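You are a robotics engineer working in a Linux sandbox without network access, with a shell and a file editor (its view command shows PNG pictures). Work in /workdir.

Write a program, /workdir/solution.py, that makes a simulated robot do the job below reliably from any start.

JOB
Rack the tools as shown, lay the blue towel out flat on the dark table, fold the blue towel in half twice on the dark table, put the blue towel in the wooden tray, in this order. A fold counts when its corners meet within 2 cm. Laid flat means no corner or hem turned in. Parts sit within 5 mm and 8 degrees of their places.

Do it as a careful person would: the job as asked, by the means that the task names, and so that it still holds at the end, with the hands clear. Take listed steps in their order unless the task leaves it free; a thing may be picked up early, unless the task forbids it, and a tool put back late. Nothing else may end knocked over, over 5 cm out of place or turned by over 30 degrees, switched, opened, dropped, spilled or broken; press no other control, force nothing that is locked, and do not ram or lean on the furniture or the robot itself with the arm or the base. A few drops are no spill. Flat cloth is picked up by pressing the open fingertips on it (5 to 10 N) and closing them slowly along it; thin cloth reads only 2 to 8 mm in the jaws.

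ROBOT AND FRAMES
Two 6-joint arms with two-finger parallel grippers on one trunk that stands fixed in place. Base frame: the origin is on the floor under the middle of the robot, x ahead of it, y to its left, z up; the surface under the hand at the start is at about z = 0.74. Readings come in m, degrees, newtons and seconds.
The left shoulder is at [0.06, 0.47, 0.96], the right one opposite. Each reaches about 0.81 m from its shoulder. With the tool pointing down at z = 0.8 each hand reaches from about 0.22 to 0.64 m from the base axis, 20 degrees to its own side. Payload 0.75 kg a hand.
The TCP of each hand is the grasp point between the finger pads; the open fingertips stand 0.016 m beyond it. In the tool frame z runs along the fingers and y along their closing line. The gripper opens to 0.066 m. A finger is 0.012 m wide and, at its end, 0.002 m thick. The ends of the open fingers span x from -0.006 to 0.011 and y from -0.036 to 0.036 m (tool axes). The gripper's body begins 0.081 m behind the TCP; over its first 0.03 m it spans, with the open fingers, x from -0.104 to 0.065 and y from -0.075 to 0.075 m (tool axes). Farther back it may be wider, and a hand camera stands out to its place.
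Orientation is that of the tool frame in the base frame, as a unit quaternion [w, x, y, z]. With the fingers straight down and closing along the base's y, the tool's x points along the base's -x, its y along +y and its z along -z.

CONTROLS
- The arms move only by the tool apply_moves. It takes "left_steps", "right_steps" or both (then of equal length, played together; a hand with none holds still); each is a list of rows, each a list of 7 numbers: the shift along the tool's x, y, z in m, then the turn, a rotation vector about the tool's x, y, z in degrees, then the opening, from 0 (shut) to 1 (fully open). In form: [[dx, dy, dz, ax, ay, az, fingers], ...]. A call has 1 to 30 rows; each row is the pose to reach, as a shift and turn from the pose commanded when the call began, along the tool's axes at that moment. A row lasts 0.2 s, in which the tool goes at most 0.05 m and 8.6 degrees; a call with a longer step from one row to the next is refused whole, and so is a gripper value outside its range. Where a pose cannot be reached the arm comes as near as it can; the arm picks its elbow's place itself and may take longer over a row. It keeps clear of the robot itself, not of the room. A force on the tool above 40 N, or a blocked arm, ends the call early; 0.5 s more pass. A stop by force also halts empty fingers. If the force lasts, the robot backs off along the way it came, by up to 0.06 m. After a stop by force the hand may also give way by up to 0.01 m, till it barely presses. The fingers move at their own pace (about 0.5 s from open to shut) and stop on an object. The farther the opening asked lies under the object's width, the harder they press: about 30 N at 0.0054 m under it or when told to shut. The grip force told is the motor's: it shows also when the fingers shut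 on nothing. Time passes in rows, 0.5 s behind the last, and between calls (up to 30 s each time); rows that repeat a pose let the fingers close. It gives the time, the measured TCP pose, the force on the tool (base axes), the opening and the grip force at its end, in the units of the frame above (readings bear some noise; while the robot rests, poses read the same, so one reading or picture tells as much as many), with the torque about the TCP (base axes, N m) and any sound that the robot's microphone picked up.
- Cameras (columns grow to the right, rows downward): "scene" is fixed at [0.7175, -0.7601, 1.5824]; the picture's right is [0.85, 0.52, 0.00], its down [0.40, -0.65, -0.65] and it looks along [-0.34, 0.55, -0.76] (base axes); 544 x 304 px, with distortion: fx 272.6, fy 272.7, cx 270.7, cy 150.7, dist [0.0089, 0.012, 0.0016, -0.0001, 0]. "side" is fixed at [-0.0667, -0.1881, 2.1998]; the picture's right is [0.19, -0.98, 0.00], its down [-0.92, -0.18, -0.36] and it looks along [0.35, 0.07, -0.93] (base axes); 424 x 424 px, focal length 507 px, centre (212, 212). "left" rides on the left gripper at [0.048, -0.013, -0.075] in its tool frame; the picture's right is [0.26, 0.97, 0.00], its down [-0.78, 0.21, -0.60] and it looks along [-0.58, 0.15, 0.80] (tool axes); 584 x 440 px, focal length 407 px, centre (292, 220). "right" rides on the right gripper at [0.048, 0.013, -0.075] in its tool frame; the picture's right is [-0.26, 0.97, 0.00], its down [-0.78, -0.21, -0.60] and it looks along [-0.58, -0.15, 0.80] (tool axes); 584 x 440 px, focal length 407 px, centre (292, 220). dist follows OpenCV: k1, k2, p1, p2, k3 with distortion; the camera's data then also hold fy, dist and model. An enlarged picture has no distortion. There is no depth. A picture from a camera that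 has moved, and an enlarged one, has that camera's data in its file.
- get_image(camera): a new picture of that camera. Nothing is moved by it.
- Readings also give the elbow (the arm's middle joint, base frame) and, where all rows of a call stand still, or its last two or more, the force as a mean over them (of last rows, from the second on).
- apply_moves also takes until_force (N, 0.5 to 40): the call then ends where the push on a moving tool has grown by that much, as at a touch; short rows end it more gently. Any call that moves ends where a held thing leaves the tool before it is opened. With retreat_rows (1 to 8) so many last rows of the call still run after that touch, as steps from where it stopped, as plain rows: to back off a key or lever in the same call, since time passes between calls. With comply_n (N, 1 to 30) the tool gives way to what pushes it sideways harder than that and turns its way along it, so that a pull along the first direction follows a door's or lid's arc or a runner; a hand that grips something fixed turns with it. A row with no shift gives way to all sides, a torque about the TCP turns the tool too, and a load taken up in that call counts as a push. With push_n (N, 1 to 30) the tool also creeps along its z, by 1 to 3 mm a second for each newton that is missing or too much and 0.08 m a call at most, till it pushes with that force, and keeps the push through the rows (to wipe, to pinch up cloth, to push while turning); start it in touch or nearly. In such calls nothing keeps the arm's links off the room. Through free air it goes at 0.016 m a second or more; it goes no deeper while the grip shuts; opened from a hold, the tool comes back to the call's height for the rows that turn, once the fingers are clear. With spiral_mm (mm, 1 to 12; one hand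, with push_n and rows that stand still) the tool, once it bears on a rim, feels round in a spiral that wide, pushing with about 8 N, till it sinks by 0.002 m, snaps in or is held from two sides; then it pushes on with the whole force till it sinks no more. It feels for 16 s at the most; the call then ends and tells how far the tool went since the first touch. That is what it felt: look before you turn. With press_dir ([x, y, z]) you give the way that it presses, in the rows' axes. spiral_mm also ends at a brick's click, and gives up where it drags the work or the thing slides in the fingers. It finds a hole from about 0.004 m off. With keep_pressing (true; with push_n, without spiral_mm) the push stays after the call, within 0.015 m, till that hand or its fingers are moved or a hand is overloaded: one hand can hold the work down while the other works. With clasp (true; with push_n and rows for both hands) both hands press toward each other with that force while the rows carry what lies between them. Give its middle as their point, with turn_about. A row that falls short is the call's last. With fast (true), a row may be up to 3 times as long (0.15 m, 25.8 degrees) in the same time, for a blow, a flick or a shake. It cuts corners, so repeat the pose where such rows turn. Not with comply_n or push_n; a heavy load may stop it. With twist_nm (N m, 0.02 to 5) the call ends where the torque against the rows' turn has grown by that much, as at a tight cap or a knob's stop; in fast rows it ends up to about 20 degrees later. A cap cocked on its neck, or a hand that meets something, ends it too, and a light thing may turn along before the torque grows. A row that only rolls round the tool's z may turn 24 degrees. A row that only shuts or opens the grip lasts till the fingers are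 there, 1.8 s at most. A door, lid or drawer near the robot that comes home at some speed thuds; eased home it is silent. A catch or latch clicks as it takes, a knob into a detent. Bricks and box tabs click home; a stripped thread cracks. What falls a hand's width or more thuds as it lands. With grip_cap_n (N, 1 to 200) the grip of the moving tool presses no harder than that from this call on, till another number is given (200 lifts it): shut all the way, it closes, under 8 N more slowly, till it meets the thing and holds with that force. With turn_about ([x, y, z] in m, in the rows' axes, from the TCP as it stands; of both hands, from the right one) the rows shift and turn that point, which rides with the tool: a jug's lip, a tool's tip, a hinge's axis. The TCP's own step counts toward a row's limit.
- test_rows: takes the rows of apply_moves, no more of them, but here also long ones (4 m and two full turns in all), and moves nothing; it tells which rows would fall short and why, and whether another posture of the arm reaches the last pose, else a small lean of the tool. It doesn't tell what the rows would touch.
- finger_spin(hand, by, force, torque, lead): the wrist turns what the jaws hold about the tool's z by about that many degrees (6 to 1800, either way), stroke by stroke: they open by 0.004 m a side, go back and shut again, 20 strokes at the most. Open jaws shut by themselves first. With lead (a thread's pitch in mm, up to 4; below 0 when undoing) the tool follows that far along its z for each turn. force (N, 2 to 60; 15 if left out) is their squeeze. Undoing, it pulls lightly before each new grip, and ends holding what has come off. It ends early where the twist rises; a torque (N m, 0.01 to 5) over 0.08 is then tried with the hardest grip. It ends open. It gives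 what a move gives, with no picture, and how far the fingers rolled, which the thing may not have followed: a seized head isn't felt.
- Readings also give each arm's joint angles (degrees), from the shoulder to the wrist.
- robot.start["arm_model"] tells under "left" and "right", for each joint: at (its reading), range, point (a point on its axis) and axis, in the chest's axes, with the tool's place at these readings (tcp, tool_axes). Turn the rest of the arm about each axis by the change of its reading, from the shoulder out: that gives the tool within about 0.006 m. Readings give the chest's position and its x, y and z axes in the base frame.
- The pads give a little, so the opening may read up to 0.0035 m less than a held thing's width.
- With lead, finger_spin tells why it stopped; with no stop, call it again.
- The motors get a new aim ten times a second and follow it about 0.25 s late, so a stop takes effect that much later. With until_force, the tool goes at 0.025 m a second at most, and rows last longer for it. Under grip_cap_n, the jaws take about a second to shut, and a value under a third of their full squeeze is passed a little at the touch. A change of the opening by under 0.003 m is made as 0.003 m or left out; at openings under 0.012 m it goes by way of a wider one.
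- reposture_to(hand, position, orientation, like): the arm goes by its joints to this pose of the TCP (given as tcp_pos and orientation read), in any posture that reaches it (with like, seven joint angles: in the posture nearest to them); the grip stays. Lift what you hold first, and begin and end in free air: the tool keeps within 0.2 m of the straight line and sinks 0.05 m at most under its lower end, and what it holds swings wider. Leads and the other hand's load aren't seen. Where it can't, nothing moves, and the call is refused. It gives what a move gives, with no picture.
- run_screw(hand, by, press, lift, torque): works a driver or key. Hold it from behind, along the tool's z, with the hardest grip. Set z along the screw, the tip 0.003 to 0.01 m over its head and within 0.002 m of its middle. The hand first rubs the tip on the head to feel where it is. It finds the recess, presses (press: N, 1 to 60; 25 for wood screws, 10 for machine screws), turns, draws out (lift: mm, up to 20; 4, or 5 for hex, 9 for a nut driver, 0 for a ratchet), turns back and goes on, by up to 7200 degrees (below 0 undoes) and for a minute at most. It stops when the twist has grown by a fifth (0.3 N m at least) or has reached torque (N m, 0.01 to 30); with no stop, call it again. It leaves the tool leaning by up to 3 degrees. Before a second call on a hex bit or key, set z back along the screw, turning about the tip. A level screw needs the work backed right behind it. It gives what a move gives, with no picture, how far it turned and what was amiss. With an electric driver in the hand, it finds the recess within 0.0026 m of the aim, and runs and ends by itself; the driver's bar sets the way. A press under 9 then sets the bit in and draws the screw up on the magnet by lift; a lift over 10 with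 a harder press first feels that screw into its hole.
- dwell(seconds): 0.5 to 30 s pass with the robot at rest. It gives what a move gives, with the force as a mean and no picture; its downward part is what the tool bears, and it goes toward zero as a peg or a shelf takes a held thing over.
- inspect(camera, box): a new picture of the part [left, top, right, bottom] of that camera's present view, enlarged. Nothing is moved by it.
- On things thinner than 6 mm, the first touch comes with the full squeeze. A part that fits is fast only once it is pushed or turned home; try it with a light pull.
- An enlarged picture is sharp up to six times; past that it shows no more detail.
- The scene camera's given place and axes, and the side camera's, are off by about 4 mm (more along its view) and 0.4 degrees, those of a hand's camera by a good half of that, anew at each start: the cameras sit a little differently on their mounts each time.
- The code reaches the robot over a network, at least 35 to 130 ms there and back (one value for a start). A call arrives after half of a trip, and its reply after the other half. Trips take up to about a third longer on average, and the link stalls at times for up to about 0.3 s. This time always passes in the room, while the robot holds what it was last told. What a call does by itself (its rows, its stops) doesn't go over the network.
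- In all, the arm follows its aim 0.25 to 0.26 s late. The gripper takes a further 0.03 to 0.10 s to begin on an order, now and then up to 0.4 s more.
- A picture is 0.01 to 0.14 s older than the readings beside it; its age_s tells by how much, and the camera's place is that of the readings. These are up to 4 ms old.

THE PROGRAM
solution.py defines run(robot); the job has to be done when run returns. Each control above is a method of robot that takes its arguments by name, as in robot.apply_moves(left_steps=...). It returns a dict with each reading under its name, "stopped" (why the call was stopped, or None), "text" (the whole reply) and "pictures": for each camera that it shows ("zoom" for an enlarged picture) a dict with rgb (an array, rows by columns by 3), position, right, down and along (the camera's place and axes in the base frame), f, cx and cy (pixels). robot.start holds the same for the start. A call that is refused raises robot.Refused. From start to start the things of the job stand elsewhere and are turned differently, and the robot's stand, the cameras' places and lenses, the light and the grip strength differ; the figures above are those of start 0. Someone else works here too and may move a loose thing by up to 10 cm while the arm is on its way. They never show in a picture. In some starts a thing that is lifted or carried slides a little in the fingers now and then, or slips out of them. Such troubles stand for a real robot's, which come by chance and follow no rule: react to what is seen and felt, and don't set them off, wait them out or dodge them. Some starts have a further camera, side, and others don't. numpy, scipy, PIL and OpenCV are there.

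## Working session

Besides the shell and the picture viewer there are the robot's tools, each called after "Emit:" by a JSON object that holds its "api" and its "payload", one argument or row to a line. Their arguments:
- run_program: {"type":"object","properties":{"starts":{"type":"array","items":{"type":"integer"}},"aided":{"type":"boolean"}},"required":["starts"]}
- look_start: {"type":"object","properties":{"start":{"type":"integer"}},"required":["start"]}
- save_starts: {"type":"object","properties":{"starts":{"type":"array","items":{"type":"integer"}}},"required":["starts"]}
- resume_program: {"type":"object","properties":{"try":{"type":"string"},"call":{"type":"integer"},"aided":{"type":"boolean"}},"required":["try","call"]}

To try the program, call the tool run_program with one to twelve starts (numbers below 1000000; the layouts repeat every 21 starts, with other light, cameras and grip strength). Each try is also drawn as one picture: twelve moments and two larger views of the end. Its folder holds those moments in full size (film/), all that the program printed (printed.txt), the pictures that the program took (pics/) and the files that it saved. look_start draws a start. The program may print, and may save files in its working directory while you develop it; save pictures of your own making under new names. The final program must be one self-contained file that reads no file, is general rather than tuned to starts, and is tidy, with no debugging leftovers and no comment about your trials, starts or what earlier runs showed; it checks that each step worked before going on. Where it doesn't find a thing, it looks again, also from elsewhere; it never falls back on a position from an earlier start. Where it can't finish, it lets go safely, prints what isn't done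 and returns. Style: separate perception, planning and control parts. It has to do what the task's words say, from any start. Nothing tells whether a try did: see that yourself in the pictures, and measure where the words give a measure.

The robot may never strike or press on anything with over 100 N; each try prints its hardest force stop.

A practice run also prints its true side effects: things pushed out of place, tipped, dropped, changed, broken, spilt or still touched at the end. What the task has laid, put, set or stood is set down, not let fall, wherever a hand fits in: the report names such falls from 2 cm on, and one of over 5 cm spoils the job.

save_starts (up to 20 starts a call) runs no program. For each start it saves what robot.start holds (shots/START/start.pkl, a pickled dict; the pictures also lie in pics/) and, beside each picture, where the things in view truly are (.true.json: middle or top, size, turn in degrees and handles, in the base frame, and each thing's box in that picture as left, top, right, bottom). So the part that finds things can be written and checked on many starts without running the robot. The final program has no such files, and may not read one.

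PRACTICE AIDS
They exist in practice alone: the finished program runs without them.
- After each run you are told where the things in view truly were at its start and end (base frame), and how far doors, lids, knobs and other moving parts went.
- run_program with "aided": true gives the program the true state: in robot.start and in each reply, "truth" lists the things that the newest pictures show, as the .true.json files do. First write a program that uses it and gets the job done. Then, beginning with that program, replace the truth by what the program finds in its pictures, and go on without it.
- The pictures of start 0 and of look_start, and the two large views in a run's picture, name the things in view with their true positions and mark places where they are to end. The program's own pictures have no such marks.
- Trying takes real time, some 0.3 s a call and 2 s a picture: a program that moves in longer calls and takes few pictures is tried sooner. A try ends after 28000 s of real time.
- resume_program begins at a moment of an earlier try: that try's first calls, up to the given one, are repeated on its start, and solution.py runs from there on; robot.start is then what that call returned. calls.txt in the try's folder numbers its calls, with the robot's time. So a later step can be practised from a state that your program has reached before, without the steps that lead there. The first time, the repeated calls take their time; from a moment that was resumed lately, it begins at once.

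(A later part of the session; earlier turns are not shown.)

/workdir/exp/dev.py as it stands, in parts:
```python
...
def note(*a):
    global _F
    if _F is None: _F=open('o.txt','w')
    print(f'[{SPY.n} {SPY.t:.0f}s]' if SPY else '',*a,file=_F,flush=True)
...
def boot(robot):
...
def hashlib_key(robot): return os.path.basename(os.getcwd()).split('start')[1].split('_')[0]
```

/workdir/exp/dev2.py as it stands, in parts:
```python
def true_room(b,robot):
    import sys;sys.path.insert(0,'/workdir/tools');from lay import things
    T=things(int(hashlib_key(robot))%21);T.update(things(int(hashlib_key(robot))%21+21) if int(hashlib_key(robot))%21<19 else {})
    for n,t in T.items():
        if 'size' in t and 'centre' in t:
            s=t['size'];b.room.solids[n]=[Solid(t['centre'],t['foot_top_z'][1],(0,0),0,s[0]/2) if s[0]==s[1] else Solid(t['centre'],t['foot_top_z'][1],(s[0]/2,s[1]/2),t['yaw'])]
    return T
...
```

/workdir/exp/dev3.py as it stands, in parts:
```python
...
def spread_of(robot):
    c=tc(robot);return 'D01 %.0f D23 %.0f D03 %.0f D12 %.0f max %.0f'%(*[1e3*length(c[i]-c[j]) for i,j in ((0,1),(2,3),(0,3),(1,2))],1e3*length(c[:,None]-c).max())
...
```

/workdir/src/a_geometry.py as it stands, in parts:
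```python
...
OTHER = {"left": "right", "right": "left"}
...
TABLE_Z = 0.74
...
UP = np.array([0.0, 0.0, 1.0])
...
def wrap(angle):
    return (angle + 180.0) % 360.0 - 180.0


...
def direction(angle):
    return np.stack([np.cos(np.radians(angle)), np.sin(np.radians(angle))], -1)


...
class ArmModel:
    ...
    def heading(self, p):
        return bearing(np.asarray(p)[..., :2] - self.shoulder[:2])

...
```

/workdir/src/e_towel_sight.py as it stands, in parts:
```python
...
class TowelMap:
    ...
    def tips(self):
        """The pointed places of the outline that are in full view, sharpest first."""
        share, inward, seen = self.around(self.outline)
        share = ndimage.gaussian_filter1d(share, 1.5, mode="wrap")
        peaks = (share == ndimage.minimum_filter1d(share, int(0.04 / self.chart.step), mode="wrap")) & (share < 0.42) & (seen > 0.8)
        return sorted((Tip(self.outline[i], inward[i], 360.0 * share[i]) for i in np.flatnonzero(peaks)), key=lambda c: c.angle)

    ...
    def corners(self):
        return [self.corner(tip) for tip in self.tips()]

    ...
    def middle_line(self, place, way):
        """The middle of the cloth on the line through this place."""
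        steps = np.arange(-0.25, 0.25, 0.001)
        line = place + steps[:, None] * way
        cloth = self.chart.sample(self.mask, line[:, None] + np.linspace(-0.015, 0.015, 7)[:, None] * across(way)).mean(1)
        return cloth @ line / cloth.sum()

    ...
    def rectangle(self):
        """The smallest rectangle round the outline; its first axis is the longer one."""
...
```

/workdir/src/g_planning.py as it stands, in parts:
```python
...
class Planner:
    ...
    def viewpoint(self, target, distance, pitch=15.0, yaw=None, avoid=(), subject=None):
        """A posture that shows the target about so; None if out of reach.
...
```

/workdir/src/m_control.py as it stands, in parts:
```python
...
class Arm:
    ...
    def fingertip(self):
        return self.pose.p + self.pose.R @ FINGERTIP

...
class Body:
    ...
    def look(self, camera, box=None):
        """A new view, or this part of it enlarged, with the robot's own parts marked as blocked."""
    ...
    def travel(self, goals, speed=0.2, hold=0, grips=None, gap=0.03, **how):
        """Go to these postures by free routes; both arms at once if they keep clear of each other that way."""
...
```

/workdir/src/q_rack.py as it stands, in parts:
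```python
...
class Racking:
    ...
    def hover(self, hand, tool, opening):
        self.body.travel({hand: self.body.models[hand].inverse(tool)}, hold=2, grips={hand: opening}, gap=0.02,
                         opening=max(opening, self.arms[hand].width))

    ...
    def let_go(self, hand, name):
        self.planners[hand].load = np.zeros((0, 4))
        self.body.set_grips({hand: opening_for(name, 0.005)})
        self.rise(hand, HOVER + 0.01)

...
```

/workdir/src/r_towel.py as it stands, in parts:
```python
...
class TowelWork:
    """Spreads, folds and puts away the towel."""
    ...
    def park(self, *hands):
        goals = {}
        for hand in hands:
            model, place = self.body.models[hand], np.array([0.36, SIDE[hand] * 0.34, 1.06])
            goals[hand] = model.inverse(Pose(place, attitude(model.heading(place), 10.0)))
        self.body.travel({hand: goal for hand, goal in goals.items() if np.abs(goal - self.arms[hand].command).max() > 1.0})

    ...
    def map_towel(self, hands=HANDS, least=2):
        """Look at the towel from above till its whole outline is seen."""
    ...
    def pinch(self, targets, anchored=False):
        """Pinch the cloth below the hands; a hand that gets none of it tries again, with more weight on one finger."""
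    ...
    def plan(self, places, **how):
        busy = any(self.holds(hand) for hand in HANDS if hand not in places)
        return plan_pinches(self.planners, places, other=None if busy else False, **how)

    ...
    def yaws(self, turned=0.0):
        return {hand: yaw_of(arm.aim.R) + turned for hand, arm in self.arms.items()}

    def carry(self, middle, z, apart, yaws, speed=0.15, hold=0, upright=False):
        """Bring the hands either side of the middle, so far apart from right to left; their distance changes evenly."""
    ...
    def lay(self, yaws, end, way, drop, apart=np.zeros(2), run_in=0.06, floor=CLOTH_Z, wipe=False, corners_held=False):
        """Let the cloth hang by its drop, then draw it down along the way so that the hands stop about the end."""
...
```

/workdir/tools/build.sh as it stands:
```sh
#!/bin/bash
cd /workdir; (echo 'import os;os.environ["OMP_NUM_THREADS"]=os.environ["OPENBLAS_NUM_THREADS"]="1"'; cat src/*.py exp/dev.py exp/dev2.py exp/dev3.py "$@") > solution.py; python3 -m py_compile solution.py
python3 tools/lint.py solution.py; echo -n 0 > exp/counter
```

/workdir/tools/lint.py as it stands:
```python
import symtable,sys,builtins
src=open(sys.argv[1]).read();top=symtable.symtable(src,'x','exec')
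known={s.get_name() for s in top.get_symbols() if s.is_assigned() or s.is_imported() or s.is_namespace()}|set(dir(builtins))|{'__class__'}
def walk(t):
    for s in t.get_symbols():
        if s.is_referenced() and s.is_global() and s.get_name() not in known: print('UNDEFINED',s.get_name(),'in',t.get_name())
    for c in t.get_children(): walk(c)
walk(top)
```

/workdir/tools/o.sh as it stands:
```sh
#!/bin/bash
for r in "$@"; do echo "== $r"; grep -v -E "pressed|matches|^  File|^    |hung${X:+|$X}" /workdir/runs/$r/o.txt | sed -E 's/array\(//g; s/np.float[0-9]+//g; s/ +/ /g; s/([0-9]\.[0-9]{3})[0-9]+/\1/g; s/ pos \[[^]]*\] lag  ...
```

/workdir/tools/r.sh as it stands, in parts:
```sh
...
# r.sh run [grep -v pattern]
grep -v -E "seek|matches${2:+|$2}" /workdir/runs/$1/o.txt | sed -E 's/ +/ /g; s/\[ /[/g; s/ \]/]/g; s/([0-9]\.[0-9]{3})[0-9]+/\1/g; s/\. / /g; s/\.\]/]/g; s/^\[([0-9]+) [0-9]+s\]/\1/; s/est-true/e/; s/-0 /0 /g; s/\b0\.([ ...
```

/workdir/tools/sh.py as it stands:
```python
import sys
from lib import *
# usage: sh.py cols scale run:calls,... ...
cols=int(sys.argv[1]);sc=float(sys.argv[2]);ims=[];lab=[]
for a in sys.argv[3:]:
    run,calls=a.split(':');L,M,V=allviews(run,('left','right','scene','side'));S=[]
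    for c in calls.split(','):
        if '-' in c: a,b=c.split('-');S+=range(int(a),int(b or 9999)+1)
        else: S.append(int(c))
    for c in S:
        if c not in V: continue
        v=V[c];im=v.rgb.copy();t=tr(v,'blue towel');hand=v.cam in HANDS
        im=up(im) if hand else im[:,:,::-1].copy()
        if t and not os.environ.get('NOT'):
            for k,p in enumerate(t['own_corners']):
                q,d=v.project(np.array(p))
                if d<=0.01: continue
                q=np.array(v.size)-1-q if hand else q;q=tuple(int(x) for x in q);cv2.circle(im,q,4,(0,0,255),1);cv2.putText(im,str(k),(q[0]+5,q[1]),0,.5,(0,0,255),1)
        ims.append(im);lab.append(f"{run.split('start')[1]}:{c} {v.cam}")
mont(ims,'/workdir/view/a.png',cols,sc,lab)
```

View /workdir/view/a.png

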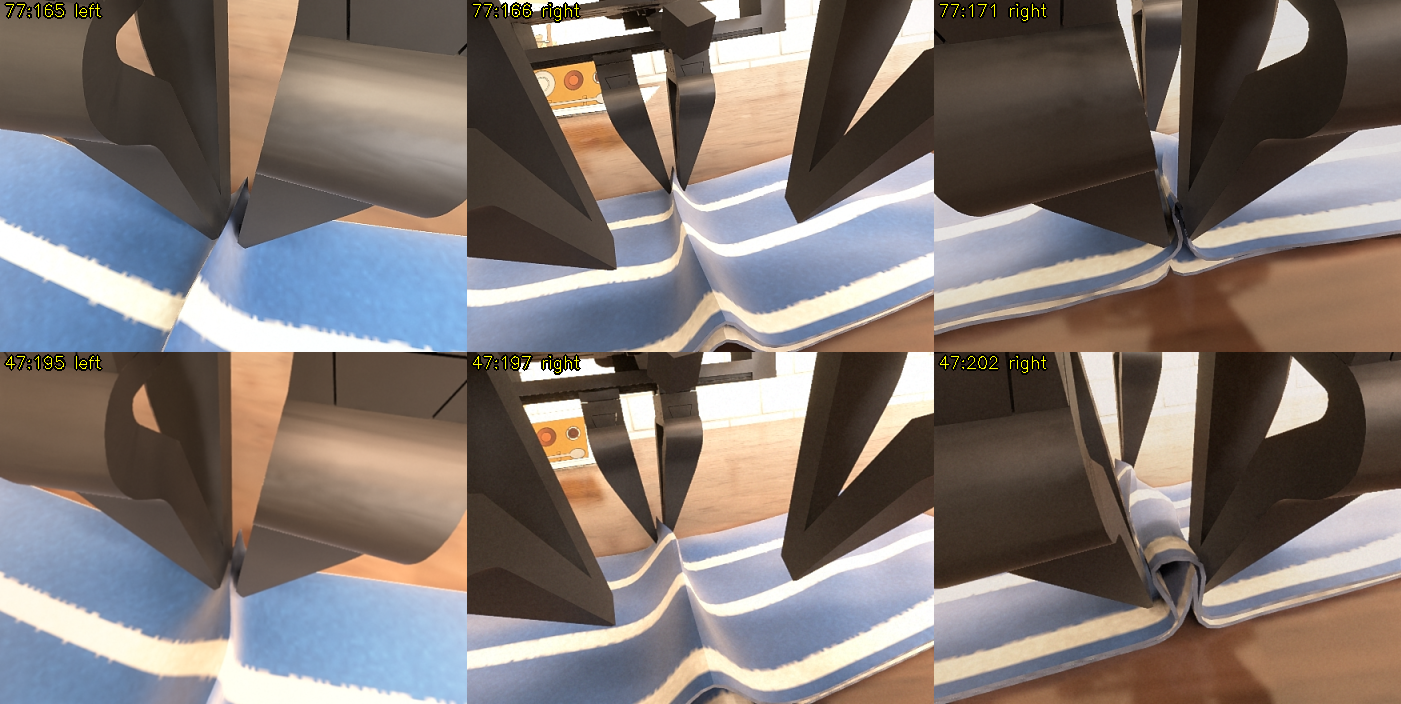

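```bash
cd /workdir; cat > exp/f2.py <<'E'
TMAX=1e9
def setup(robot):
    b,_=boot(robot);T=true_room(b,robot);W=TowelWork(b,np.array([.38,.05]))
    if int(hashlib_key(robot))%21==14: b.room.solids.pop('shaker cap')
    return b,T,W
def kite(b,W,m,closed,hand,depth=.015,roll=0.,wipe=True,end=np.array([.50,.03]),see=True):
    box=m.rectangle();way=box.axes[0];out=box.axes[1]*np.sign(box.axes[1]@closed)
    c=m.middle_line(box.centre+(box.size[1]/2-depth)*out,way)
    W.park(OTHER[hand]);W.pinch(W.hover(W.plan({hand:(c,way)},slack=0.)));note('gathered',spread_of(b.robot))
    arm=b.arms[hand];none=np.zeros(2);onward=direction(0.);drop=.19
    yaw=min((90.,-90.),key=lambda y:abs(wrap(y-arm.model.heading(end))))
    if see:
        for h in (.05,.30): W.carry(arm.fingertip[:2]-.3*min(h,.2)*out,TABLE_Z+h,none,{hand:W.yaws()[hand]})
        o=OTHER[hand];g=b.planners[o].viewpoint(arm.fingertip-.11*UP,.32,70.)
        if g is not None: b.travel({o:g},hold=2);b.look(o);note('hang',arm.fingertip,corners(b.robot),spread_of(b.robot));W.park(o)
    W.lay({hand:yaw},end,onward,drop,wipe=wipe);W.let_go([hand]);W.place=end-.1*onward
    m=W.map_towel([hand],1);note('KITE',spread_of(b.robot));return m
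def main(robot):
    b,T,W=setup(robot);m=W.map_towel(['left'],1);kite(b,W,m,direction(0.),'left')
E
tools/build.sh exp/f2.py; grep -n "^14[5-9]\|^15[0-2]" runs/042_start56/calls.txt | cut -c1-100; sed -n '/def viewpoint/,/^def /p' src/g_planning.py; sed -n '/^def attitude/,/^def tool_at/p' src/a_geometry.py; grep -n "def tipped" -A8 src/*.py; grep -n "TABLE_FRONT =\|base plate" src/*.py
```

```text
145:145 284.9 s apply_moves
146:146 285.0 s get_image
147:147 287.5 s apply_moves
148:148 287.6 s get_image
149:149 291.6 s apply_moves
150:150 293.2 s apply_moves
151:151 294.9 s apply_moves
152:152 295.9 s apply_moves
    def viewpoint(self, target, distance, pitch=15.0, yaw=None, avoid=(), subject=None):
        """A posture that shows the target about so; None if out of reach.

        Sights near those to avoid cost more, and if the things to be seen are named, so do sights that others block.
        """
        heading = self.model.heading(target)
        yaws, pitches, distances = options(heading + np.arange(-120, 121, 15), np.arange(-5, 71, 5), np.array([0.85, 1.0, 1.2, 1.5, 1.9]) * distance)
        poses = self.model.looking_at(target, yaws, pitches, distances)
        cost = np.abs(pitches - pitch) / 12 + np.abs(distances / distance - 1.0) * 3 + np.abs(wrap(yaws - (heading if yaw is None else yaw))) / 90
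        sights = unit(poses.p + poses.R @ self.model.mount.p - target)
        for place in avoid:
            cost += 6.0 * np.maximum(1.0 - length(sights - unit(place - target)) / 0.45, 0.0)
        if subject is not None:
            cost += (np.maximum(0.025 - self.sight_gap(target, sights, subject), 0.0) / 0.008) ** 2
        found = self.choose(poses, cost, gap=0.04, opening=MAX_OPENING)
        return None if found is None else found[1]


def choose_together(planners, choices, gap=0.012):
def attitude(yaw, tilt=0.0, lean=0.0):
    """Tool axes: the camera looks along yaw; the fingers are tilted that way and leant to its left."""
    return turn(2, yaw) @ turn(0, lean) @ turn(1, -np.asarray(tilt)) @ FINGERS_DOWN


def tipped(yaw, toward, angle):
    """Tool axes: first fingers down at this yaw, then tipped by the angle so that they point toward a bearing."""
    return turn(2, toward) @ turn(1, -np.asarray(angle)) @ turn(2, yaw - toward) @ FINGERS_DOWN


def yaw_of(R):
    """The yaw that the tool would have if it were tipped back to fingers down."""
    return bearing(np.array([R[1, 1] - R[0, 0], -R[1, 0] - R[0, 1]]))


def tool_at(place, R, point=FINGERTIP):
src/a_geometry.py:125:def tipped(yaw, toward, angle):
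src/a_geometry.py-126-    """Tool axes: first fingers down at this yaw, then tipped by the angle so that they point toward a bearing."""
src/a_geometry.py-127-    return turn(2, toward) @ turn(1, -np.asarray(angle)) @ turn(2, yaw - toward) @ FINGERS_DOWN
src/a_geometry.py-128-
src/a_geometry.py-129-
src/a_geometry.py-130-def yaw_of(R):
src/a_geometry.py-131-    """The yaw that the tool would have if it were tipped back to fingers down."""
src/a_geometry.py-132-    return bearing(np.array([R[1, 1] - R[0, 0], -R[1, 0] - R[0, 1]]))
src/a_geometry.py-133-
src/a_geometry.py:23:TABLE_FRONT = 0.26
src/g_planning.py:27:        self.solids = {"base plate": [Solid((0.0, 0.0), 0.835, (0.185, 0.61))]}
src/g_planning.py:41:            for solid in solids if name != "base plate" else ():
src/h_towel_plan.py:27:    cost = np.maximum(0.10 - room.distance(at_height(strip, TABLE_Z), ["base plate"]), 0.0).max(-1)
```

Emit:
{"api": "resume_program", "payload": {
  "try": "042_start56",
  "call": 148,
  "aided": true
}}

```text
start 56: the program ran to its end; ended at 351 s after 37 calls; force stops 0; side effects: none; picture: runs/043_start56/film.png
truly, at the start (base frame, m): tool stand middle [0.61, 0.401, 0.766], turned 94.0 degrees; small shaker middle [0.394, 0.551, 0.789], turned 128.0 degrees; copper jigger middle [0.361, 0.415, 0.776], turned -30.0 degrees; walnut muddler middle [0.629, 0.554, 0.816], turned -174.0 degrees; short bar spoon middle [0.285, 0.377, 0.757], turned -90.0 degrees; strainer top middle [0.457, 0.412, 0.764], turned -64.0 degrees; shaker cap middle [0.456, 0.268, 0.751], turned 134.0 degrees; blue towel middle [0.626, -0.236, 0.76], its own corners [[0.63, -0.317, 0.744], [0.729, -0.297, 0.741], [0.647, -0.232, 0.798], [0.505, -0.258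, 0.741]], 23% lying open; dark table top [0.63, 0.1, 0.74], turned -90.0 degrees; wooden tray top [0.372, -0.237, 0.746], turned -88.0 degrees; spoon rest middle [0.285, 0.382, 0.748], turned -90.0 degrees; wooden tray middle [0.372, -0.237, 0.755], turned -88.0 degrees
truly, at the end (base frame, m): tool stand middle [0.61, 0.401, 0.766], turned 94.0 degrees; small shaker middle [0.394, 0.551, 0.789], turned 128.0 degrees; copper jigger middle [0.361, 0.415, 0.776], turned -30.0 degrees; walnut muddler middle [0.629, 0.554, 0.816], turned -174.0 degrees; short bar spoon middle [0.285, 0.377, 0.757], turned -90.0 degrees; strainer top middle [0.457, 0.412, 0.764], turned -64.0 degrees; shaker cap middle [0.508, 0.526, 0.751], turned 138.0 degrees; blue towel middle [0.407, 0.047, 0.746], its own corners [[0.303, 0.058, 0.761], [0.294, 0.049, 0.743], [0.292, 0.053, 0.741], [0.337, 0.045, 0.743]], 27% lying open; dark table top [0.63, 0.1, 0.74], turned -90.0 degrees; wooden tray top [0.372, -0.237, 0.746], turned -88.0 degrees; wooden tray middle [0.372, -0.237, 0.755], turned -88.0 degrees; spoon rest middle [0.285, 0.382, 0.748], turned -90.0 degrees
wall 235 cpu 1
```

```bash
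cd /workdir; tools/o.sh 043_start56; grep hung runs/043_start56/o.txt; cd tools; rm -f ../view/a.png; python sh.py 3 0.8 043_start56:1-40
```

```text
== 043_start56
[7 298s] MAP area .543 misfit .008 [.380 .143] [.3 .3 .4 .3] [309 -110 746] [308 -111] [276 263] [277 257 743] open .51
~ L 3.1/24 [16 312s] gathered D01 5 D23 7 D03 349 D12 357 max 357
[20 318s] hang [.337 .081 1.024 ] [297 72 834] [304 89 822] [298 92 819] [287 96 832] open .11 D01 22 D23 17 D03 26 D12 7 max 26
[30 340s] down [305 58 761] [295 50 743] [293 54] [338 45 743] open .26 [[494. 31.]]
[37 351s] MAP area .284 misfit .012 [.199 .147] [1.2 .4 .6 .8] [303 58 761] [294 49 743] [292 53] [337 45 743] open .27
[37 351s] KITE D01 22 D23 46 D03 41 D12 5 max 46
[25 331s] hung [222  73 812] [251  47 806] [258  56 800] [260  60 803] open 0.14
```

View /workdir/view/a.png

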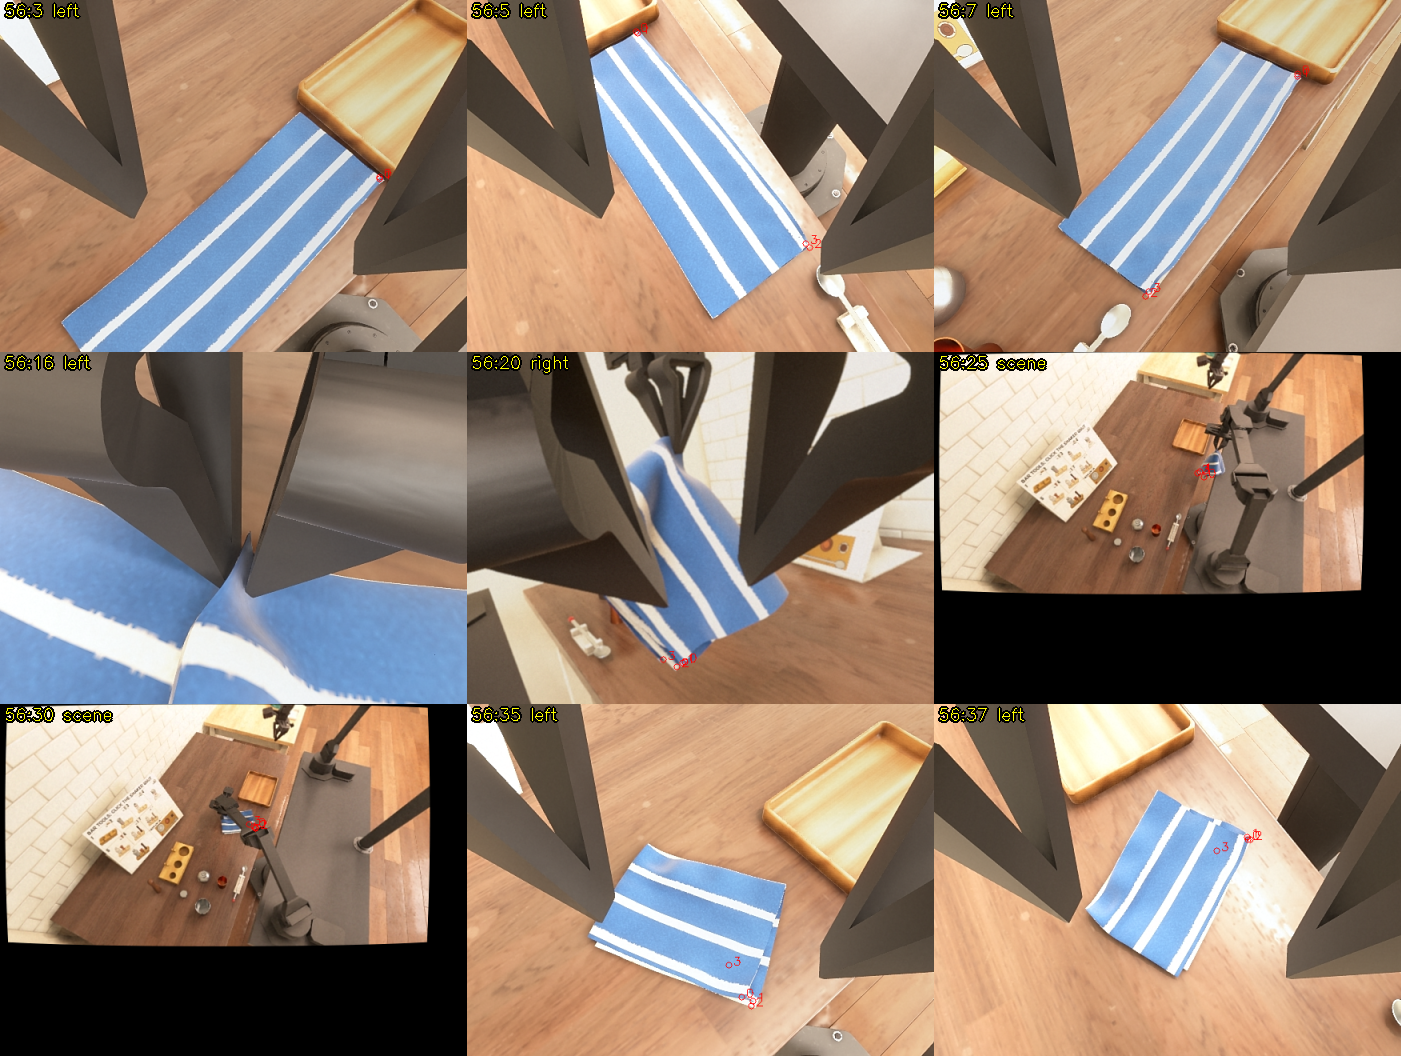

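```bash
cd /workdir; for s in 5 14 26 47 68 89 25 4; do echo "== $s"; grep -E "tip |down|wing|LOST|no pinch|no hold|MAP" runs/042_start$s/o.txt | sed -E 's/array\(//g; s/np.float[0-9]+//g; s/ +/ /g; s/([0-9]\.[0-9]{2})[0-9]+/\1/g; s/(place|inward|long_edge|flaw)=//g; s/Corner//g; s/\[ /[/g; s/[(),]//g; s/0\.([0-9])/.\1/g; s/ 74[0-5]\]/]/g; s/(MAP area [0-9.]*).*open/\1/; s/wing \[.*\]\] /wing /; s/tip (\[[^]]*\]) \[[^]]*\] \[[^]]*\]/tip \1/' | cut -c1-130; done
```

```text
== 5
[4 8s] MAP area .25 .23
[23 46s] tip [.32 -.04] 1.41 .35 [374 -50] [326 -43 746] [521 -75] [637 -217] open .42
[39 74s] down [335 112 769] [343 135] [464 -25] [322 -169] open .47 [[330. 111.] [328. -171.]]
[44 82s] wing [[.51 -.05] [-.99  .10] [-.56 .82 ] .88] [.52 -.14 ] [334 113 769] [343 136] [463 -24] [319 -182] open .48
[46 87s] wing [[.50 -.05] [-.99 .05 ] [-.54 .83 ] 1.58] [.52 -.14 ] [334 113 769] [343 136] [463 -24] [319 -182] open .48
[58 112s] MAP area .52 .49
[73 142s] tip [.41 .06] .26 .36 [409 62] [498 -50] [630 -193 756] [449 -136 756] open .44
[89 171s] down [504 137 755] [342 44] [526 -147] [372 -24 753] open .41 [[519. 116.] [519. -175.]]
[94 178s] wing [[.33 -.05] [.99 .06 ] [.64 .76] .34 [.34 .04] [.94 -.32] [.38 -.92] 2.01] [.30 -.12] [505 137 755] [342 44] [551 -
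[96 183s] wing [[.33  -.05] [.99 .05] [.66 .74] .21 [.34 .04] [.94 -.32] [.38 -.92] 2.14] [.30 -.12] [505 137 754] [342 44] [551 -
[104 202s] MAP area .45 .43
[121 242s] tip [.40 .07] .37 .37 [429 -7 766] [396 71] [492 -130] [628 -233 768] open .46
[138 277s] down [576 53] [498 126] [333 -155] [521 -169 767] open .48 [[518. 114.] [517. -171.]]
[143 286s] wing [[.33 -.14] [.91 .40] [.39 .92] .83] [.30 -.12] [577 54] [498 126] [330 -149] [566 -157 746] open .5
[190 364s] MAP area .99 .92
== 14
[12 26s] MAP area .24 .23
[21 42s] LOST
[30 55s] MAP area .26 .24
[47 95s] tip [.41  .05] .31 .29 [413 -53 758] [422 61] [517 -67] [639 -130 747] open .38
[64 129s] down [549 161] [371 243 752] [522 -52 746] [350 -30] open .45 [[362. 219.] [338. -28.]]
[69 138s] wing [[.51 -.05 ] [-.79 .61 ] [-.15 .98] .24] [.54 -.04] [549 162] [370 244 750] [520 -53] [357 -48 757] open .47
[77 150s] LOST
[91 172s] MAP area .52 .51
[108 213s] tip [.34 .06] 2.44 .34 [438 93] [353 68] [625 14 752] [632 -123 759] open .43
[125 247s] down [509 178] [377 266] [465 54 752] [351 -33] open .36 [[361. 240.] [337. -45.]]
[130 257s] wing [] [.49 -.05] [510 182] [375 267] [464 66 751] [345 -30] open .37
[132 262s] wing [[.31 -.05] [.34 .93] [-.60 .79] 1.37] [.49 -.05] [509 183] [375 267] [464 66 751] [344 -29] open .36
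[143 282s] MAP area .38 .37
[161 316s] tip [.32 -.04] 2.32 .31 [410 63] [328 -46] [667 0 751] [625 -148 759] open .45
[177 344s] down [498 229] [548 254] [442 -66] [522 -55 758] open .31 [[555. 219.] [529. -58.]]
[182 351s] wing [[.57  -.07] [-.90 .43] [-.64 .76] 2.23 [.43 -.06] [.74 .66] [.05 .99] .29] [.47 -.08] [500 233] [550 258] [440 -6
== 26
[4 7s] MAP area .25 .23
[20 43s] tip [.36 .01] .63 .35 [409 -9] [366 12] [524 -97] [642 -215] open .48
[36 69s] down [339 112 766] [346 135] [365 -13] [326 -178] open .4 [[329. 112.] [326. -170.]]
[41 76s] wing [] [.50 -.15] [339 113 765] [345 136] [361 -10] [296 -202] open .46
[43 82s] wing [[.45  -.04] [-.94 .31] [-.51 -.85] 3.83 [.42 -.09] [-.80 .59] [-.61 -.79] 4.53] [.50 -.15] [339 113 764] [345 136] 
[55 106s] MAP area .51 .49
[70 136s] tip [.39 -.00] .38 .33 [433 -12 749] [387 2] [553 -94] [634 -212] open .46
[70 136s] no pinch plan
[83 157s] MAP area .51 .49
[102 205s] tip [.28 -.04 ] 1.12 .39 [610 -1] [648 -231 748] [366 -67] [281 -45 750] open .48
[119 240s] down [453 30] [527 -184] [440 126] [505 147 748] open .25 [[517. 115.] [518. -172.]]
[124 248s] wing [[.49  -.17] [.54 .83] [.23 .97] 3.11 [.53  -.17] [-.33 .94] [.18 .98] 3.60] [.44 -.19] [454 33] [485 -176 753] [4
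[126 253s] wing [[.49 -.17] [.46 .88] [.69 .71] 3.36 [.52 -.17 ] [-.16 .98] [.03 .99] 7.84] [.44 -.19] [454 33] [486 -176 754] [44
[135 271s] MAP area .29 .28
[151 303s] tip [.38 -.01] .80 .32 [513 -147] [600 -270] [479 -7] [384 -19 751] open .35
[167 332s] down [496 -42 750] [475 -174 770] [601 99] [506 150] open .33 [[518. 113.] [517. -173.]]
[172 338s] wing [[.48 -.20] [.80 .59] [.97  .21] 2.26 [.48 -.03] [.99 .12] [.04 .99] 3.60 [.54 -.19 ] [-.47 .88] [-.97 -.23] 2.90]
[174 343s] wing [[.47 -.20] [.79 .60] [.41 .90] 1.83 [.54 -.19 ] [-.44 .89] [.68 .73] 2.50 [.48 -.03] [.99 .12] [.04 .99] 3.55] [.
[183 361s] MAP area .41 .39
== 47
[4 7s] MAP area .25 .23
[20 44s] tip [.36  .05] .41 .39 [327 -130] [364 59] [512 -70] [655 -219 747] open .66
[36 70s] down [400 73] [329 139] [376 15 766] [334 -185] open .35 [[329. 120.] [328. -171.]]
[41 77s] wing [] [.50 -.14] [400 74] [328 141] [378 18 762] [316 -195] open .35
[43 82s] wing [] [.50 -.14] [399 74] [328 142] [377 18 762] [315 -195] open .35
[51 101s] MAP area .40 .37
[66 133s] tip [.35 -.03] 1.86 .33 [548 29] [356 -33] [516 -88 759] [648 -217 749] open .37
[82 159s] down [485 37] [326 147 750] [486 -42] [333 -184] open .46 [[328. 117.] [326. -175.]]
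[87 166s] wing [[.51 -.07 ] [-.93  -.35] [-.99 -.05 ] 3.83] [.55 -.10] [485 38] [325 147 750] [487 -42] [322 -205] open .46
[89 171s] wing [[.51 -.07] [-.99 .10] [-.62 .78] .22] [.55 -.10] [485 38] [325 147 750] [487 -42] [322 -205] open .46
[119 225s] MAP area .88 .83
[155 284s] MAP area 1.04 .97
[174 311s] down [261 200 747] [262 199] [332 -170] [329 -161 748] open .48 [[386. 201.] [443. -126.]]
[186 334s] MAP area .55 .52
[211 372s] down [269 -115] [244 -6] [241 -16] [295 -132] open .31 [[445. -5.] [442. -116.]]
[221 394s] MAP area .34 .32
[247 434s] MAP area .30 .29
== 68
[4 7s] MAP area .25 .23
[22 44s] tip [.31 -.08 ] 1.57 .34 [377 -54] [315 -81 747] [518 -70] [657 -235] open .4
[38 72s] down [547 114 766] [520 146 750] [395 -32] [521 -211] open .37 [[520. 108.] [523. -171.]]
[43 79s] wing [[.56 -.14] [-.99 -.07] [-.55 .83] 1.73] [.38 -.18] [548 114 766] [520 147 750] [395 -32] [514 -209 749] open .36
[45 83s] wing [[.56 -.14] [-.99 -.14] [-.65 .75] 1.37] [.38 -.18] [548 114 766] [520 147 750] [395 -32] [514 -209 749] open .36
[53 99s] MAP area .40 .38
[69 137s] tip [.33 -.00] 1.29 .37 [339 -4] [475 -36] [651 -218] [482 -95 776] open .38
[86 170s] down [522 137] [412 61] [491 -170] [333 -162] open .44 [[519. 114.] [518. -176.]]
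[91 178s] wing [[.33 -.16] [.96 .25] [.65 .75] 1.57 [.55 -.18] [-.99 .13 ] [-.75 .65] 3.15] [.40 -.18] [523 137] [413 62] [487 -19
[123 232s] MAP area .94 .88
[157 286s] MAP area .86 .81
[172 316s] tip [.34 .07] .31 .41 [343 74] [385 0] [634 -221 749] [466 -104 751] open .4
[188 345s] down [493 136] [344 99] [521 -173 747] [445 -11] open .34 [[517. 116.] [518. -175.]]
[193 351s] wing [] [.35 -.16] [492 133] [345 98] [494 -216 759] [449 -12] open .38
[195 356s] wing [] [.35 -.16] [492 133] [345 98] [494 -216 759] [449 -12] open .38
[203 370s] MAP area .40 .39
== 89
[31 45s] MAP area .25 .23
[47 82s] tip [.34 .03] .25 .38 [311 -180] [348 39] [480 -101] [655 -219 748] open .68
[64 111s] down [496 39] [343 139] [365 -2 756] [334 -184] open .37 [[330. 111.] [328. -170.]]
[69 118s] wing [[.49  .03] [-.66 -.74] [-.45 -.89] 5.69] [.50 -.15] [495 39] [343 140 746] [365 -2 757] [319 -211] open .39
[71 124s] wing [[.49  .03] [-.66 -.74] [-.45 -.89] 5.69 [.45  -.05] [-.88 .46] [-.54 -.83] 3.28] [.50 -.15] [495 40] [343 140 748]
[81 144s] MAP area .41 .4
[97 183s] tip [.42 .02] 1.05 .32 [451 -20 761] [426 22] [499 -114 781] [669 -246 765] open .33
[114 218s] down [546 87] [530 129] [472 -72] [544 -200 751] open .24 [[515. 107.] [517. -171.]]
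[119 227s] wing [[.48 -.06] [.70 .71 ] [.44 .89] 2.79] [.29 -.11] [549 90] [532 131] [478 -59] [498 -194] open .25
[121 232s] wing [[.48 -.06] [.70 .71 ] [.44 .89] 2.79] [.29 -.11] [549 90] [532 131] [478 -59] [498 -194] open .25
[130 254s] MAP area .27 .26
[147 296s] tip [.36  -.03] 3.17 .33 [461 -36 747] [359 -32 747] [456 -174] [658 -187 767] open .31
[160 323s] LOST
[168 335s] MAP area .21 .21
[185 379s] tip [.52 -.09] .87 .16 [630 -80 750] [633 -215] [599 -183 754] [600 -195 746] open .17
== 25
[4 8s] MAP area .20 .2
[22 46s] tip [.45 .07] 1.26 .34 [371 -65] [451 81 759] [494 -148] [632 -226] open .43
[38 75s] down [354 160] [320 215] [341 8] [275 -122 751] open .29 [[304. 182.] [302. -100.]]
[43 82s] wing [[.32 -.08] [-.90 .43] [.18 .98] 2.89 [.29 -.12 ] [.07 .99] [-.67  .73] 2.88] [.35 -.13] [354 160] [320 216] [337 9]
[45 87s] wing [[.32 -.08] [-.89 .43] [-.65 -.75 ] 3.62 [.25 -.11] [.81 .58] [.99 -.07] 1.67 [.29 -.12 ] [.03 .99] [-.71 .69] 2.45]
[54 104s] MAP area .31 .3
[70 149s] tip [.43 .07 ] .48 .35 [439 -33 751] [428 71] [528 -63] [660 -215 755] open .39
[87 184s] down [343 41] [297 200] [426 -78] [301 -99 753] open .41 [[298. 176.] [305. -96.]]
[92 193s] wing [] [.46 -.09] [339 58] [297 208] [416 -81] [277 -71] open .44
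[94 198s] wing [[.41 -.08] [-.22 .97] [.47 .88] .87 [.25 -.10] [.81 .58] [.99 .05] 1.97 [.32 -.07 ] [-.56 .82] [-.88 -.46] 11.42] 
[102 212s] MAP area .51 .46
[118 247s] tip [.37 .03] .23 .37 [366 42] [493 -63] [657 -200 748] [507 -152] open .46
[148 300s] down [479 207 757] [309 100] [494 -107] [279 -41 755] open .53 [[495. 186.] [495. -106.]]
[153 307s] wing [[.28 -.05 ] [.92 .38] [.27 .96 ] 1.44 [.27  -.02] [.99 .10] [.52 .85 ] 1.59] [.31 -.08] [480 207 757] [309 100] [
[182 356s] MAP area 1.03 .91
== 4
[4 7s] MAP area .20 .2
[20 41s] tip [.47 -.14] 2.92 .19 [438 -7] [424 32] [547 -116] [662 -197] open .4
[40 85s] tip [.49 -.02] 1.68 .23 [495 -17] [562 -90 750] [681 -183 756] [546 -77] open .24
[67 143s] tip [.37  .07] 2.75 .38 [646 -184] [454 -133] [370 73 750] [464 -18 757] open .33
[84 178s] down [458 -123 748] [279 -76] [475 231 754] [335 162] open .5 [[499. 182.] [493. -105.]]
[89 186s] wing [[.28 -.07] [.90 .43] [.30  .95] .30] [.32 -.08] [456 -138 746] [279 -75] [476 231 753] [335 163] open .5
[116 229s] MAP area .06 .53
[133 263s] tip [.48  -.16] 2.78 .17 [543 -105] [478 -159] [559 -90] [564 -191 759] open .22
[153 311s] tip [.57 -.02] 2.83 .18 [719 -92] [652 -183] [637 4] [538 -107] open .26
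[174 360s] tip [.52 -.03] 3.05 .20 [501 -56] [503 -1] [611 -88] [652 -186 782] open .25
```

```bash
cd /workdir; cat tools/laid.py | head -40; cat tools/top.py | head -30; grep -c laid runs/042_*/o.txt
```

```text
import re,sys,glob,numpy as np
def cs(l): return np.array([list(map(int,g.split())) for g in re.findall(r'\[\s*(-?\d+\s+-?\d+\s+\d+)\s*\]',l)][:4],float)
for f in sorted(glob.glob(f'/workdir/runs/{sys.argv[1]}_*/o.txt')):
    Ls=open(f).read().split('FLAT')[0].split('\n');kind='';last=None
    for i,l in enumerate(Ls):
        if '] hems' in l: kind='again'
        if '] wing' in l: kind='wing'
        if '] tip' in l: kind=''
        if '] pinched' in l: w=l.split('pinched')[1]
        if '] laid' in l and kind:
            C=cs(l);tips=np.array([[float(x) for x in g.split(',')] for g in re.findall(r'array\(\[([^\]]*)\]',l)]);m=next((x for x in Ls[i:] if 'MAP' in x),None)
            if m is None or len(C)<4: continue
            D=cs(m);o=[];c=C[:,:2].mean(0)
            for t in tips:
                k=np.argmin(np.linalg.norm(C[:,:2]-t,axis=1));s=np.sign(t-c);opp=(k+2)%4
                o.append('%d at %s z%2d -> %s'%(k,((C[k,:2]-t)*s).round(),C[k,2]-740,((D[k,:2]-t)*s).round()))
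            E=[np.linalg.norm(D[a]-D[b]) for a,b in ((0,1),(2,3),(0,3),(1,2))]
            print(f.split('start')[1][:-6],l[1:4],kind,'fwd' if tips[:,0].mean()>c[0] else 'back',*o,np.round(E),m[-4:])
import sys
from lib import *
# top.py cols step radius run:calls
cols=int(sys.argv[1]);step=float(sys.argv[2]);rad=float(sys.argv[3]);ims=[];lab=[]
for a in sys.argv[4:]:
    run,calls=a.split(':');L,M,V=allviews(run)
    for g in calls.split(','):
        if '-' in g: a,b=g.split('-');vs=[V[c] for c in range(int(a),int(b or 9999)+1) if c in V]
        else: vs=[V[int(c)] for c in g.split('+')]
        t=[tr(v,'blue towel') for v in vs if tr(v,'blue towel')];t=t[-1] if t else None
        ch=Chart.around(t['centre'] if t else TowelMap(vs).centre,rad,step);P=ch.places();best=np.zeros(ch.shape);im=np.zeros(ch.shape+(3,),np.uint8)
        for k,v in enumerate(vs):
            w=v.coverage(ch,.742,.4)*(1-.1*k);m=w>best;im[m]=v.flatten(v.rgb,ch,.742)[m];best=np.maximum(best,w)
        im=up(im)
        for k,p in enumerate(t['own_corners'] if t else []):
            q=tuple(int(x) for x in (np.array(ch.shape)-1-ch.cell(np.array(p)))[::-1]);cv2.circle(im,q,3,(0,0,255),1);cv2.putText(im,f'{k}:{(p[2]-.74)*1e3:.0f}',(q[0]+5,q[1]),0,.4,(0,0,255),1)
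        ims.append(im);lab.append(f"{run.split('start')[1]}:{g}")
mont(ims,'/workdir/view/a.png',cols,1,lab)
runs/042_start14/o.txt:1
runs/042_start25/o.txt:1
runs/042_start26/o.txt:0
runs/042_start35/o.txt:2
runs/042_start4/o.txt:1
runs/042_start47/o.txt:2
runs/042_start5/o.txt:1
runs/042_start56/o.txt:1
runs/042_start68/o.txt:2
runs/042_start77/o.txt:1
runs/042_start89/o.txt:0
runs/042_start98/o.txt:3
```

```bash
cd /workdir; python tools/laid.py 042; cd tools; A=$(python - <<'E'
import glob,re
o=[]
for f in sorted(glob.glob('/workdir/runs/042_*/o.txt')):
    L=open(f).read().split('\n')
    for i,l in enumerate(L):
        if '] laid' in l:
            m=next((x for x in L[i:] if 'MAP' in x),None)
            if m: o.append('%s:%d-%s'%(f.split('/')[3],int(l[1:].split()[0])+3,m[1:].split()[0]))
print(*o)
E
); rm -f ../view/a.png; python top.py 5 .0016 .25 $A
```

```text
25 171 wing back 0 at [27. 15.] z 5 -> [70. 70.] 3 at [23. 22.] z21 -> [80. 57.] [260. 252. 360. 285.] 0.91
35 71  wing fwd 1 at [4. 5.] z 0 -> [56. 45.] 2 at [ 8. 37.] z 5 -> [62. 61.] [239. 249. 363. 334.] 0.87
35 115 again back 0 at [22. 22.] z19 -> [42. 48.] 3 at [ 9. 11.] z 3 -> [62. 64.] [198. 243. 344. 346.] 0.83
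4 107 wing back 3 at [ 47. -49.] z 1 -> [ 55. -45.] 1 at [29. 25.] z 3 -> [66. 68.] [256. 129. 336. 372.] 0.53
47 107 wing fwd 1 at [16. 20.] z14 -> [23. 74.] 2 at [ 17. -25.] z 3 -> [70. 64.] [162. 271. 367. 368.] 0.83
47 138 again back 0 at [23. 18.] z 7 -> [77. 70.] 3 at [25. 24.] z 5 -> [78. 64.] [270. 266. 364. 368.] 0.97
5 176 wing back 1 at [26. 16.] z 1 -> [74. 66.] 2 at [53. 13.] z 1 -> [73. 36.] [272. 225. 338. 334.] 0.92
56 105 wing back 3 at [ 8. 12.] z 1 -> [63. 70.] 0 at [15. 15.] z10 -> [67. 63.] [263. 272. 360. 367.] 0.98
68 109 wing back 0 at [ 2. 24.] z 1 -> [61. 63.] 3 at [17. 21.] z 1 -> [54. 73.] [264. 244. 367. 297.] 0.88
68 143 again fwd 1 at [22. 12.] z 1 -> [66. 49.] 2 at [23. -7.] z 1 -> [67. 58.] [276. 215. 361. 306.] 0.81
77 114 wing back 3 at [ 7. 22.] z 5 -> [56. 76.] 0 at [17. 16.] z 1 -> [71. 64.] [272. 264. 367. 365.] 0.99
98 97  wing fwd 1 at [35. 21.] z 5 -> [78. 69.] 2 at [ 7. 21.] z 1 -> [62. 66.] [214. 271. 371. 360.] 0.93
98 144 again back 0 at [42. 16.] z 1 -> [60. 63.] 3 at [14. 15.] z 5 -> [63. 65.] [241. 249. 362. 369.] 0.87
98 174 again fwd 1 at [35. 20.] z 5 -> [83. 62.] 2 at [30. 12.] z 1 -> [73. 74.] [245. 276. 369. 367.] 0.97
```

View /workdir/view/a.png

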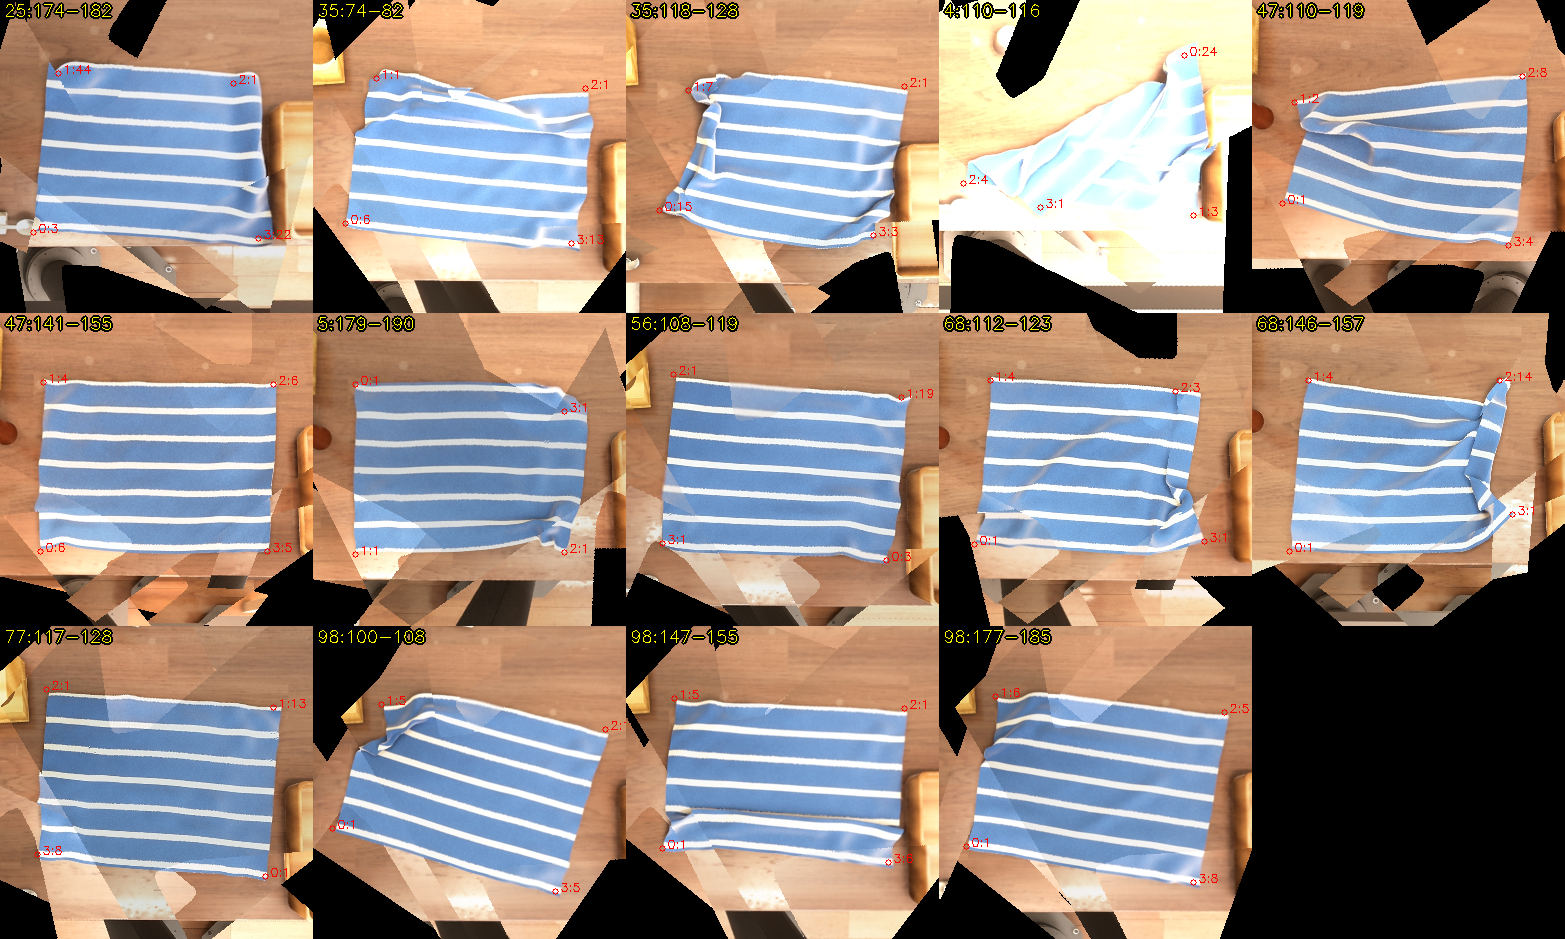

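```bash
cd /workdir; cat > tools/opn.py <<'E'
import re,sys,glob,numpy as np
def cs(l): return np.array([list(map(int,g.split())) for g in re.findall(r'\[\s*(-?\d+\s+-?\d+\s+\d+)\s*\]',l)][:4],float)
R=[]
for f in sorted(sum((glob.glob(f'/workdir/runs/{p}_*/o.txt') for p in sys.argv[1:]),[])):
    Ls=open(f).read().split('FLAT')[0].split('\n')
    for i,l in enumerate(Ls):
        if '] wing' in l and not any('] wing' in x for x in Ls[i-2:i]):
            d=next((x for x in Ls[i::-1] if '] down' in x),None);m=next((x for x in Ls[i:] if 'MAP' in x),None)
            if not(d and m): continue
            C=cs(d);tips=np.array([[float(x) for x in g.split(',')] for g in re.findall(r'array\(\[([^\]]*)\]',d)])
            if len(tips)<2: continue
            D=np.linalg.norm(C[None,:,:2]-tips[:,None],axis=2);k=D.argmin(1)
            n=np.array([(tips[0]-tips[1])[1],-(tips[0]-tips[1])[0]]);n/=np.linalg.norm(n)
            w=[abs((C[j,:2]-tips[0])@n) for j in ((k[0]+1)%4,(k[0]+3)%4)]
            R.append((f.split('/')[3][:3],f.split('start')[1][:-6],int(d[1:].split()[0]),'fwd' if tips[:,0].mean()>C[:,0].mean() else 'back',round(np.linalg.norm(tips[0]-tips[1])),D.min(1).round(),(k[0]-k[1])%4,np.round(w),d.split('open ')[1].split()[0],m.split()[-1]))
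for r in sorted(R,key=lambda r:(r[0]>'040',r[4])): print(*r)
E
python tools/opn.py 02? 03[0-2] 042
```

```text
042 35 46 back 247 [10. 19.] 2 [183. 161.] 0.43 0.87
042 14 64 back 248 [26. 12.] 2 [185. 192.] 0.45 0.51
042 25 87 back 272 [24.  5.] 2 [121.  42.] 0.41 0.46
042 89 114 back 278 [27. 40.] 2 [44. 31.] 0.24 0.26
042 68 38 fwd 279 [28. 40.] 1 [0. 2.] 0.37 0.38
042 56 67 fwd 280 [14.  8.] 2 [158. 102.] 0.42 0.98
042 98 74 back 280 [40. 32.] 2 [204. 169.] 0.49 0.93
042 89 64 back 281 [31. 15.] 2 [ 36. 167.] 0.37 0.4
042 25 38 back 282 [37. 35.] 2 [38. 50.] 0.29 0.3
042 26 36 back 282 [10.  8.] 1 [17.  0.] 0.4 0.49
042 5 39 back 282 [5. 6.] 1 [13.  6.] 0.47 0.49
042 5 138 fwd 285 [23.  4.] 2 [184.  58.] 0.48 0.92
042 14 125 back 286 [31. 18.] 2 [119. 153.] 0.36 0.37
042 26 167 back 286 [39. 42.] 2 [21. 83.] 0.33 0.39
042 26 119 fwd 287 [34. 15.] 2 [64. 77.] 0.25 0.28
042 4 84 fwd 287 [55. 39.] 2 [164. 215.] 0.5 0.53
042 35 162 fwd 289 [27. 17.] 2 [115. 195.] 0.44 0.46
042 68 86 fwd 290 [23. 28.] 2 [107. 185.] 0.44 0.88
042 77 89 fwd 290 [24. 14.] 2 [174.  98.] 0.51 0.99
042 47 36 back 291 [19. 15.] 2 [47. 71.] 0.35 0.37
042 5 89 fwd 291 [26. 29.] 2 [177. 147.] 0.41 0.43
042 68 188 fwd 291 [31.  4.] 2 [173.  72.] 0.34 0.39
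042 25 148 fwd 292 [26.  1.] 2 [186. 216.] 0.53 0.91
042 47 82 back 292 [30. 11.] 2 [159. 158.] 0.46 0.83
```

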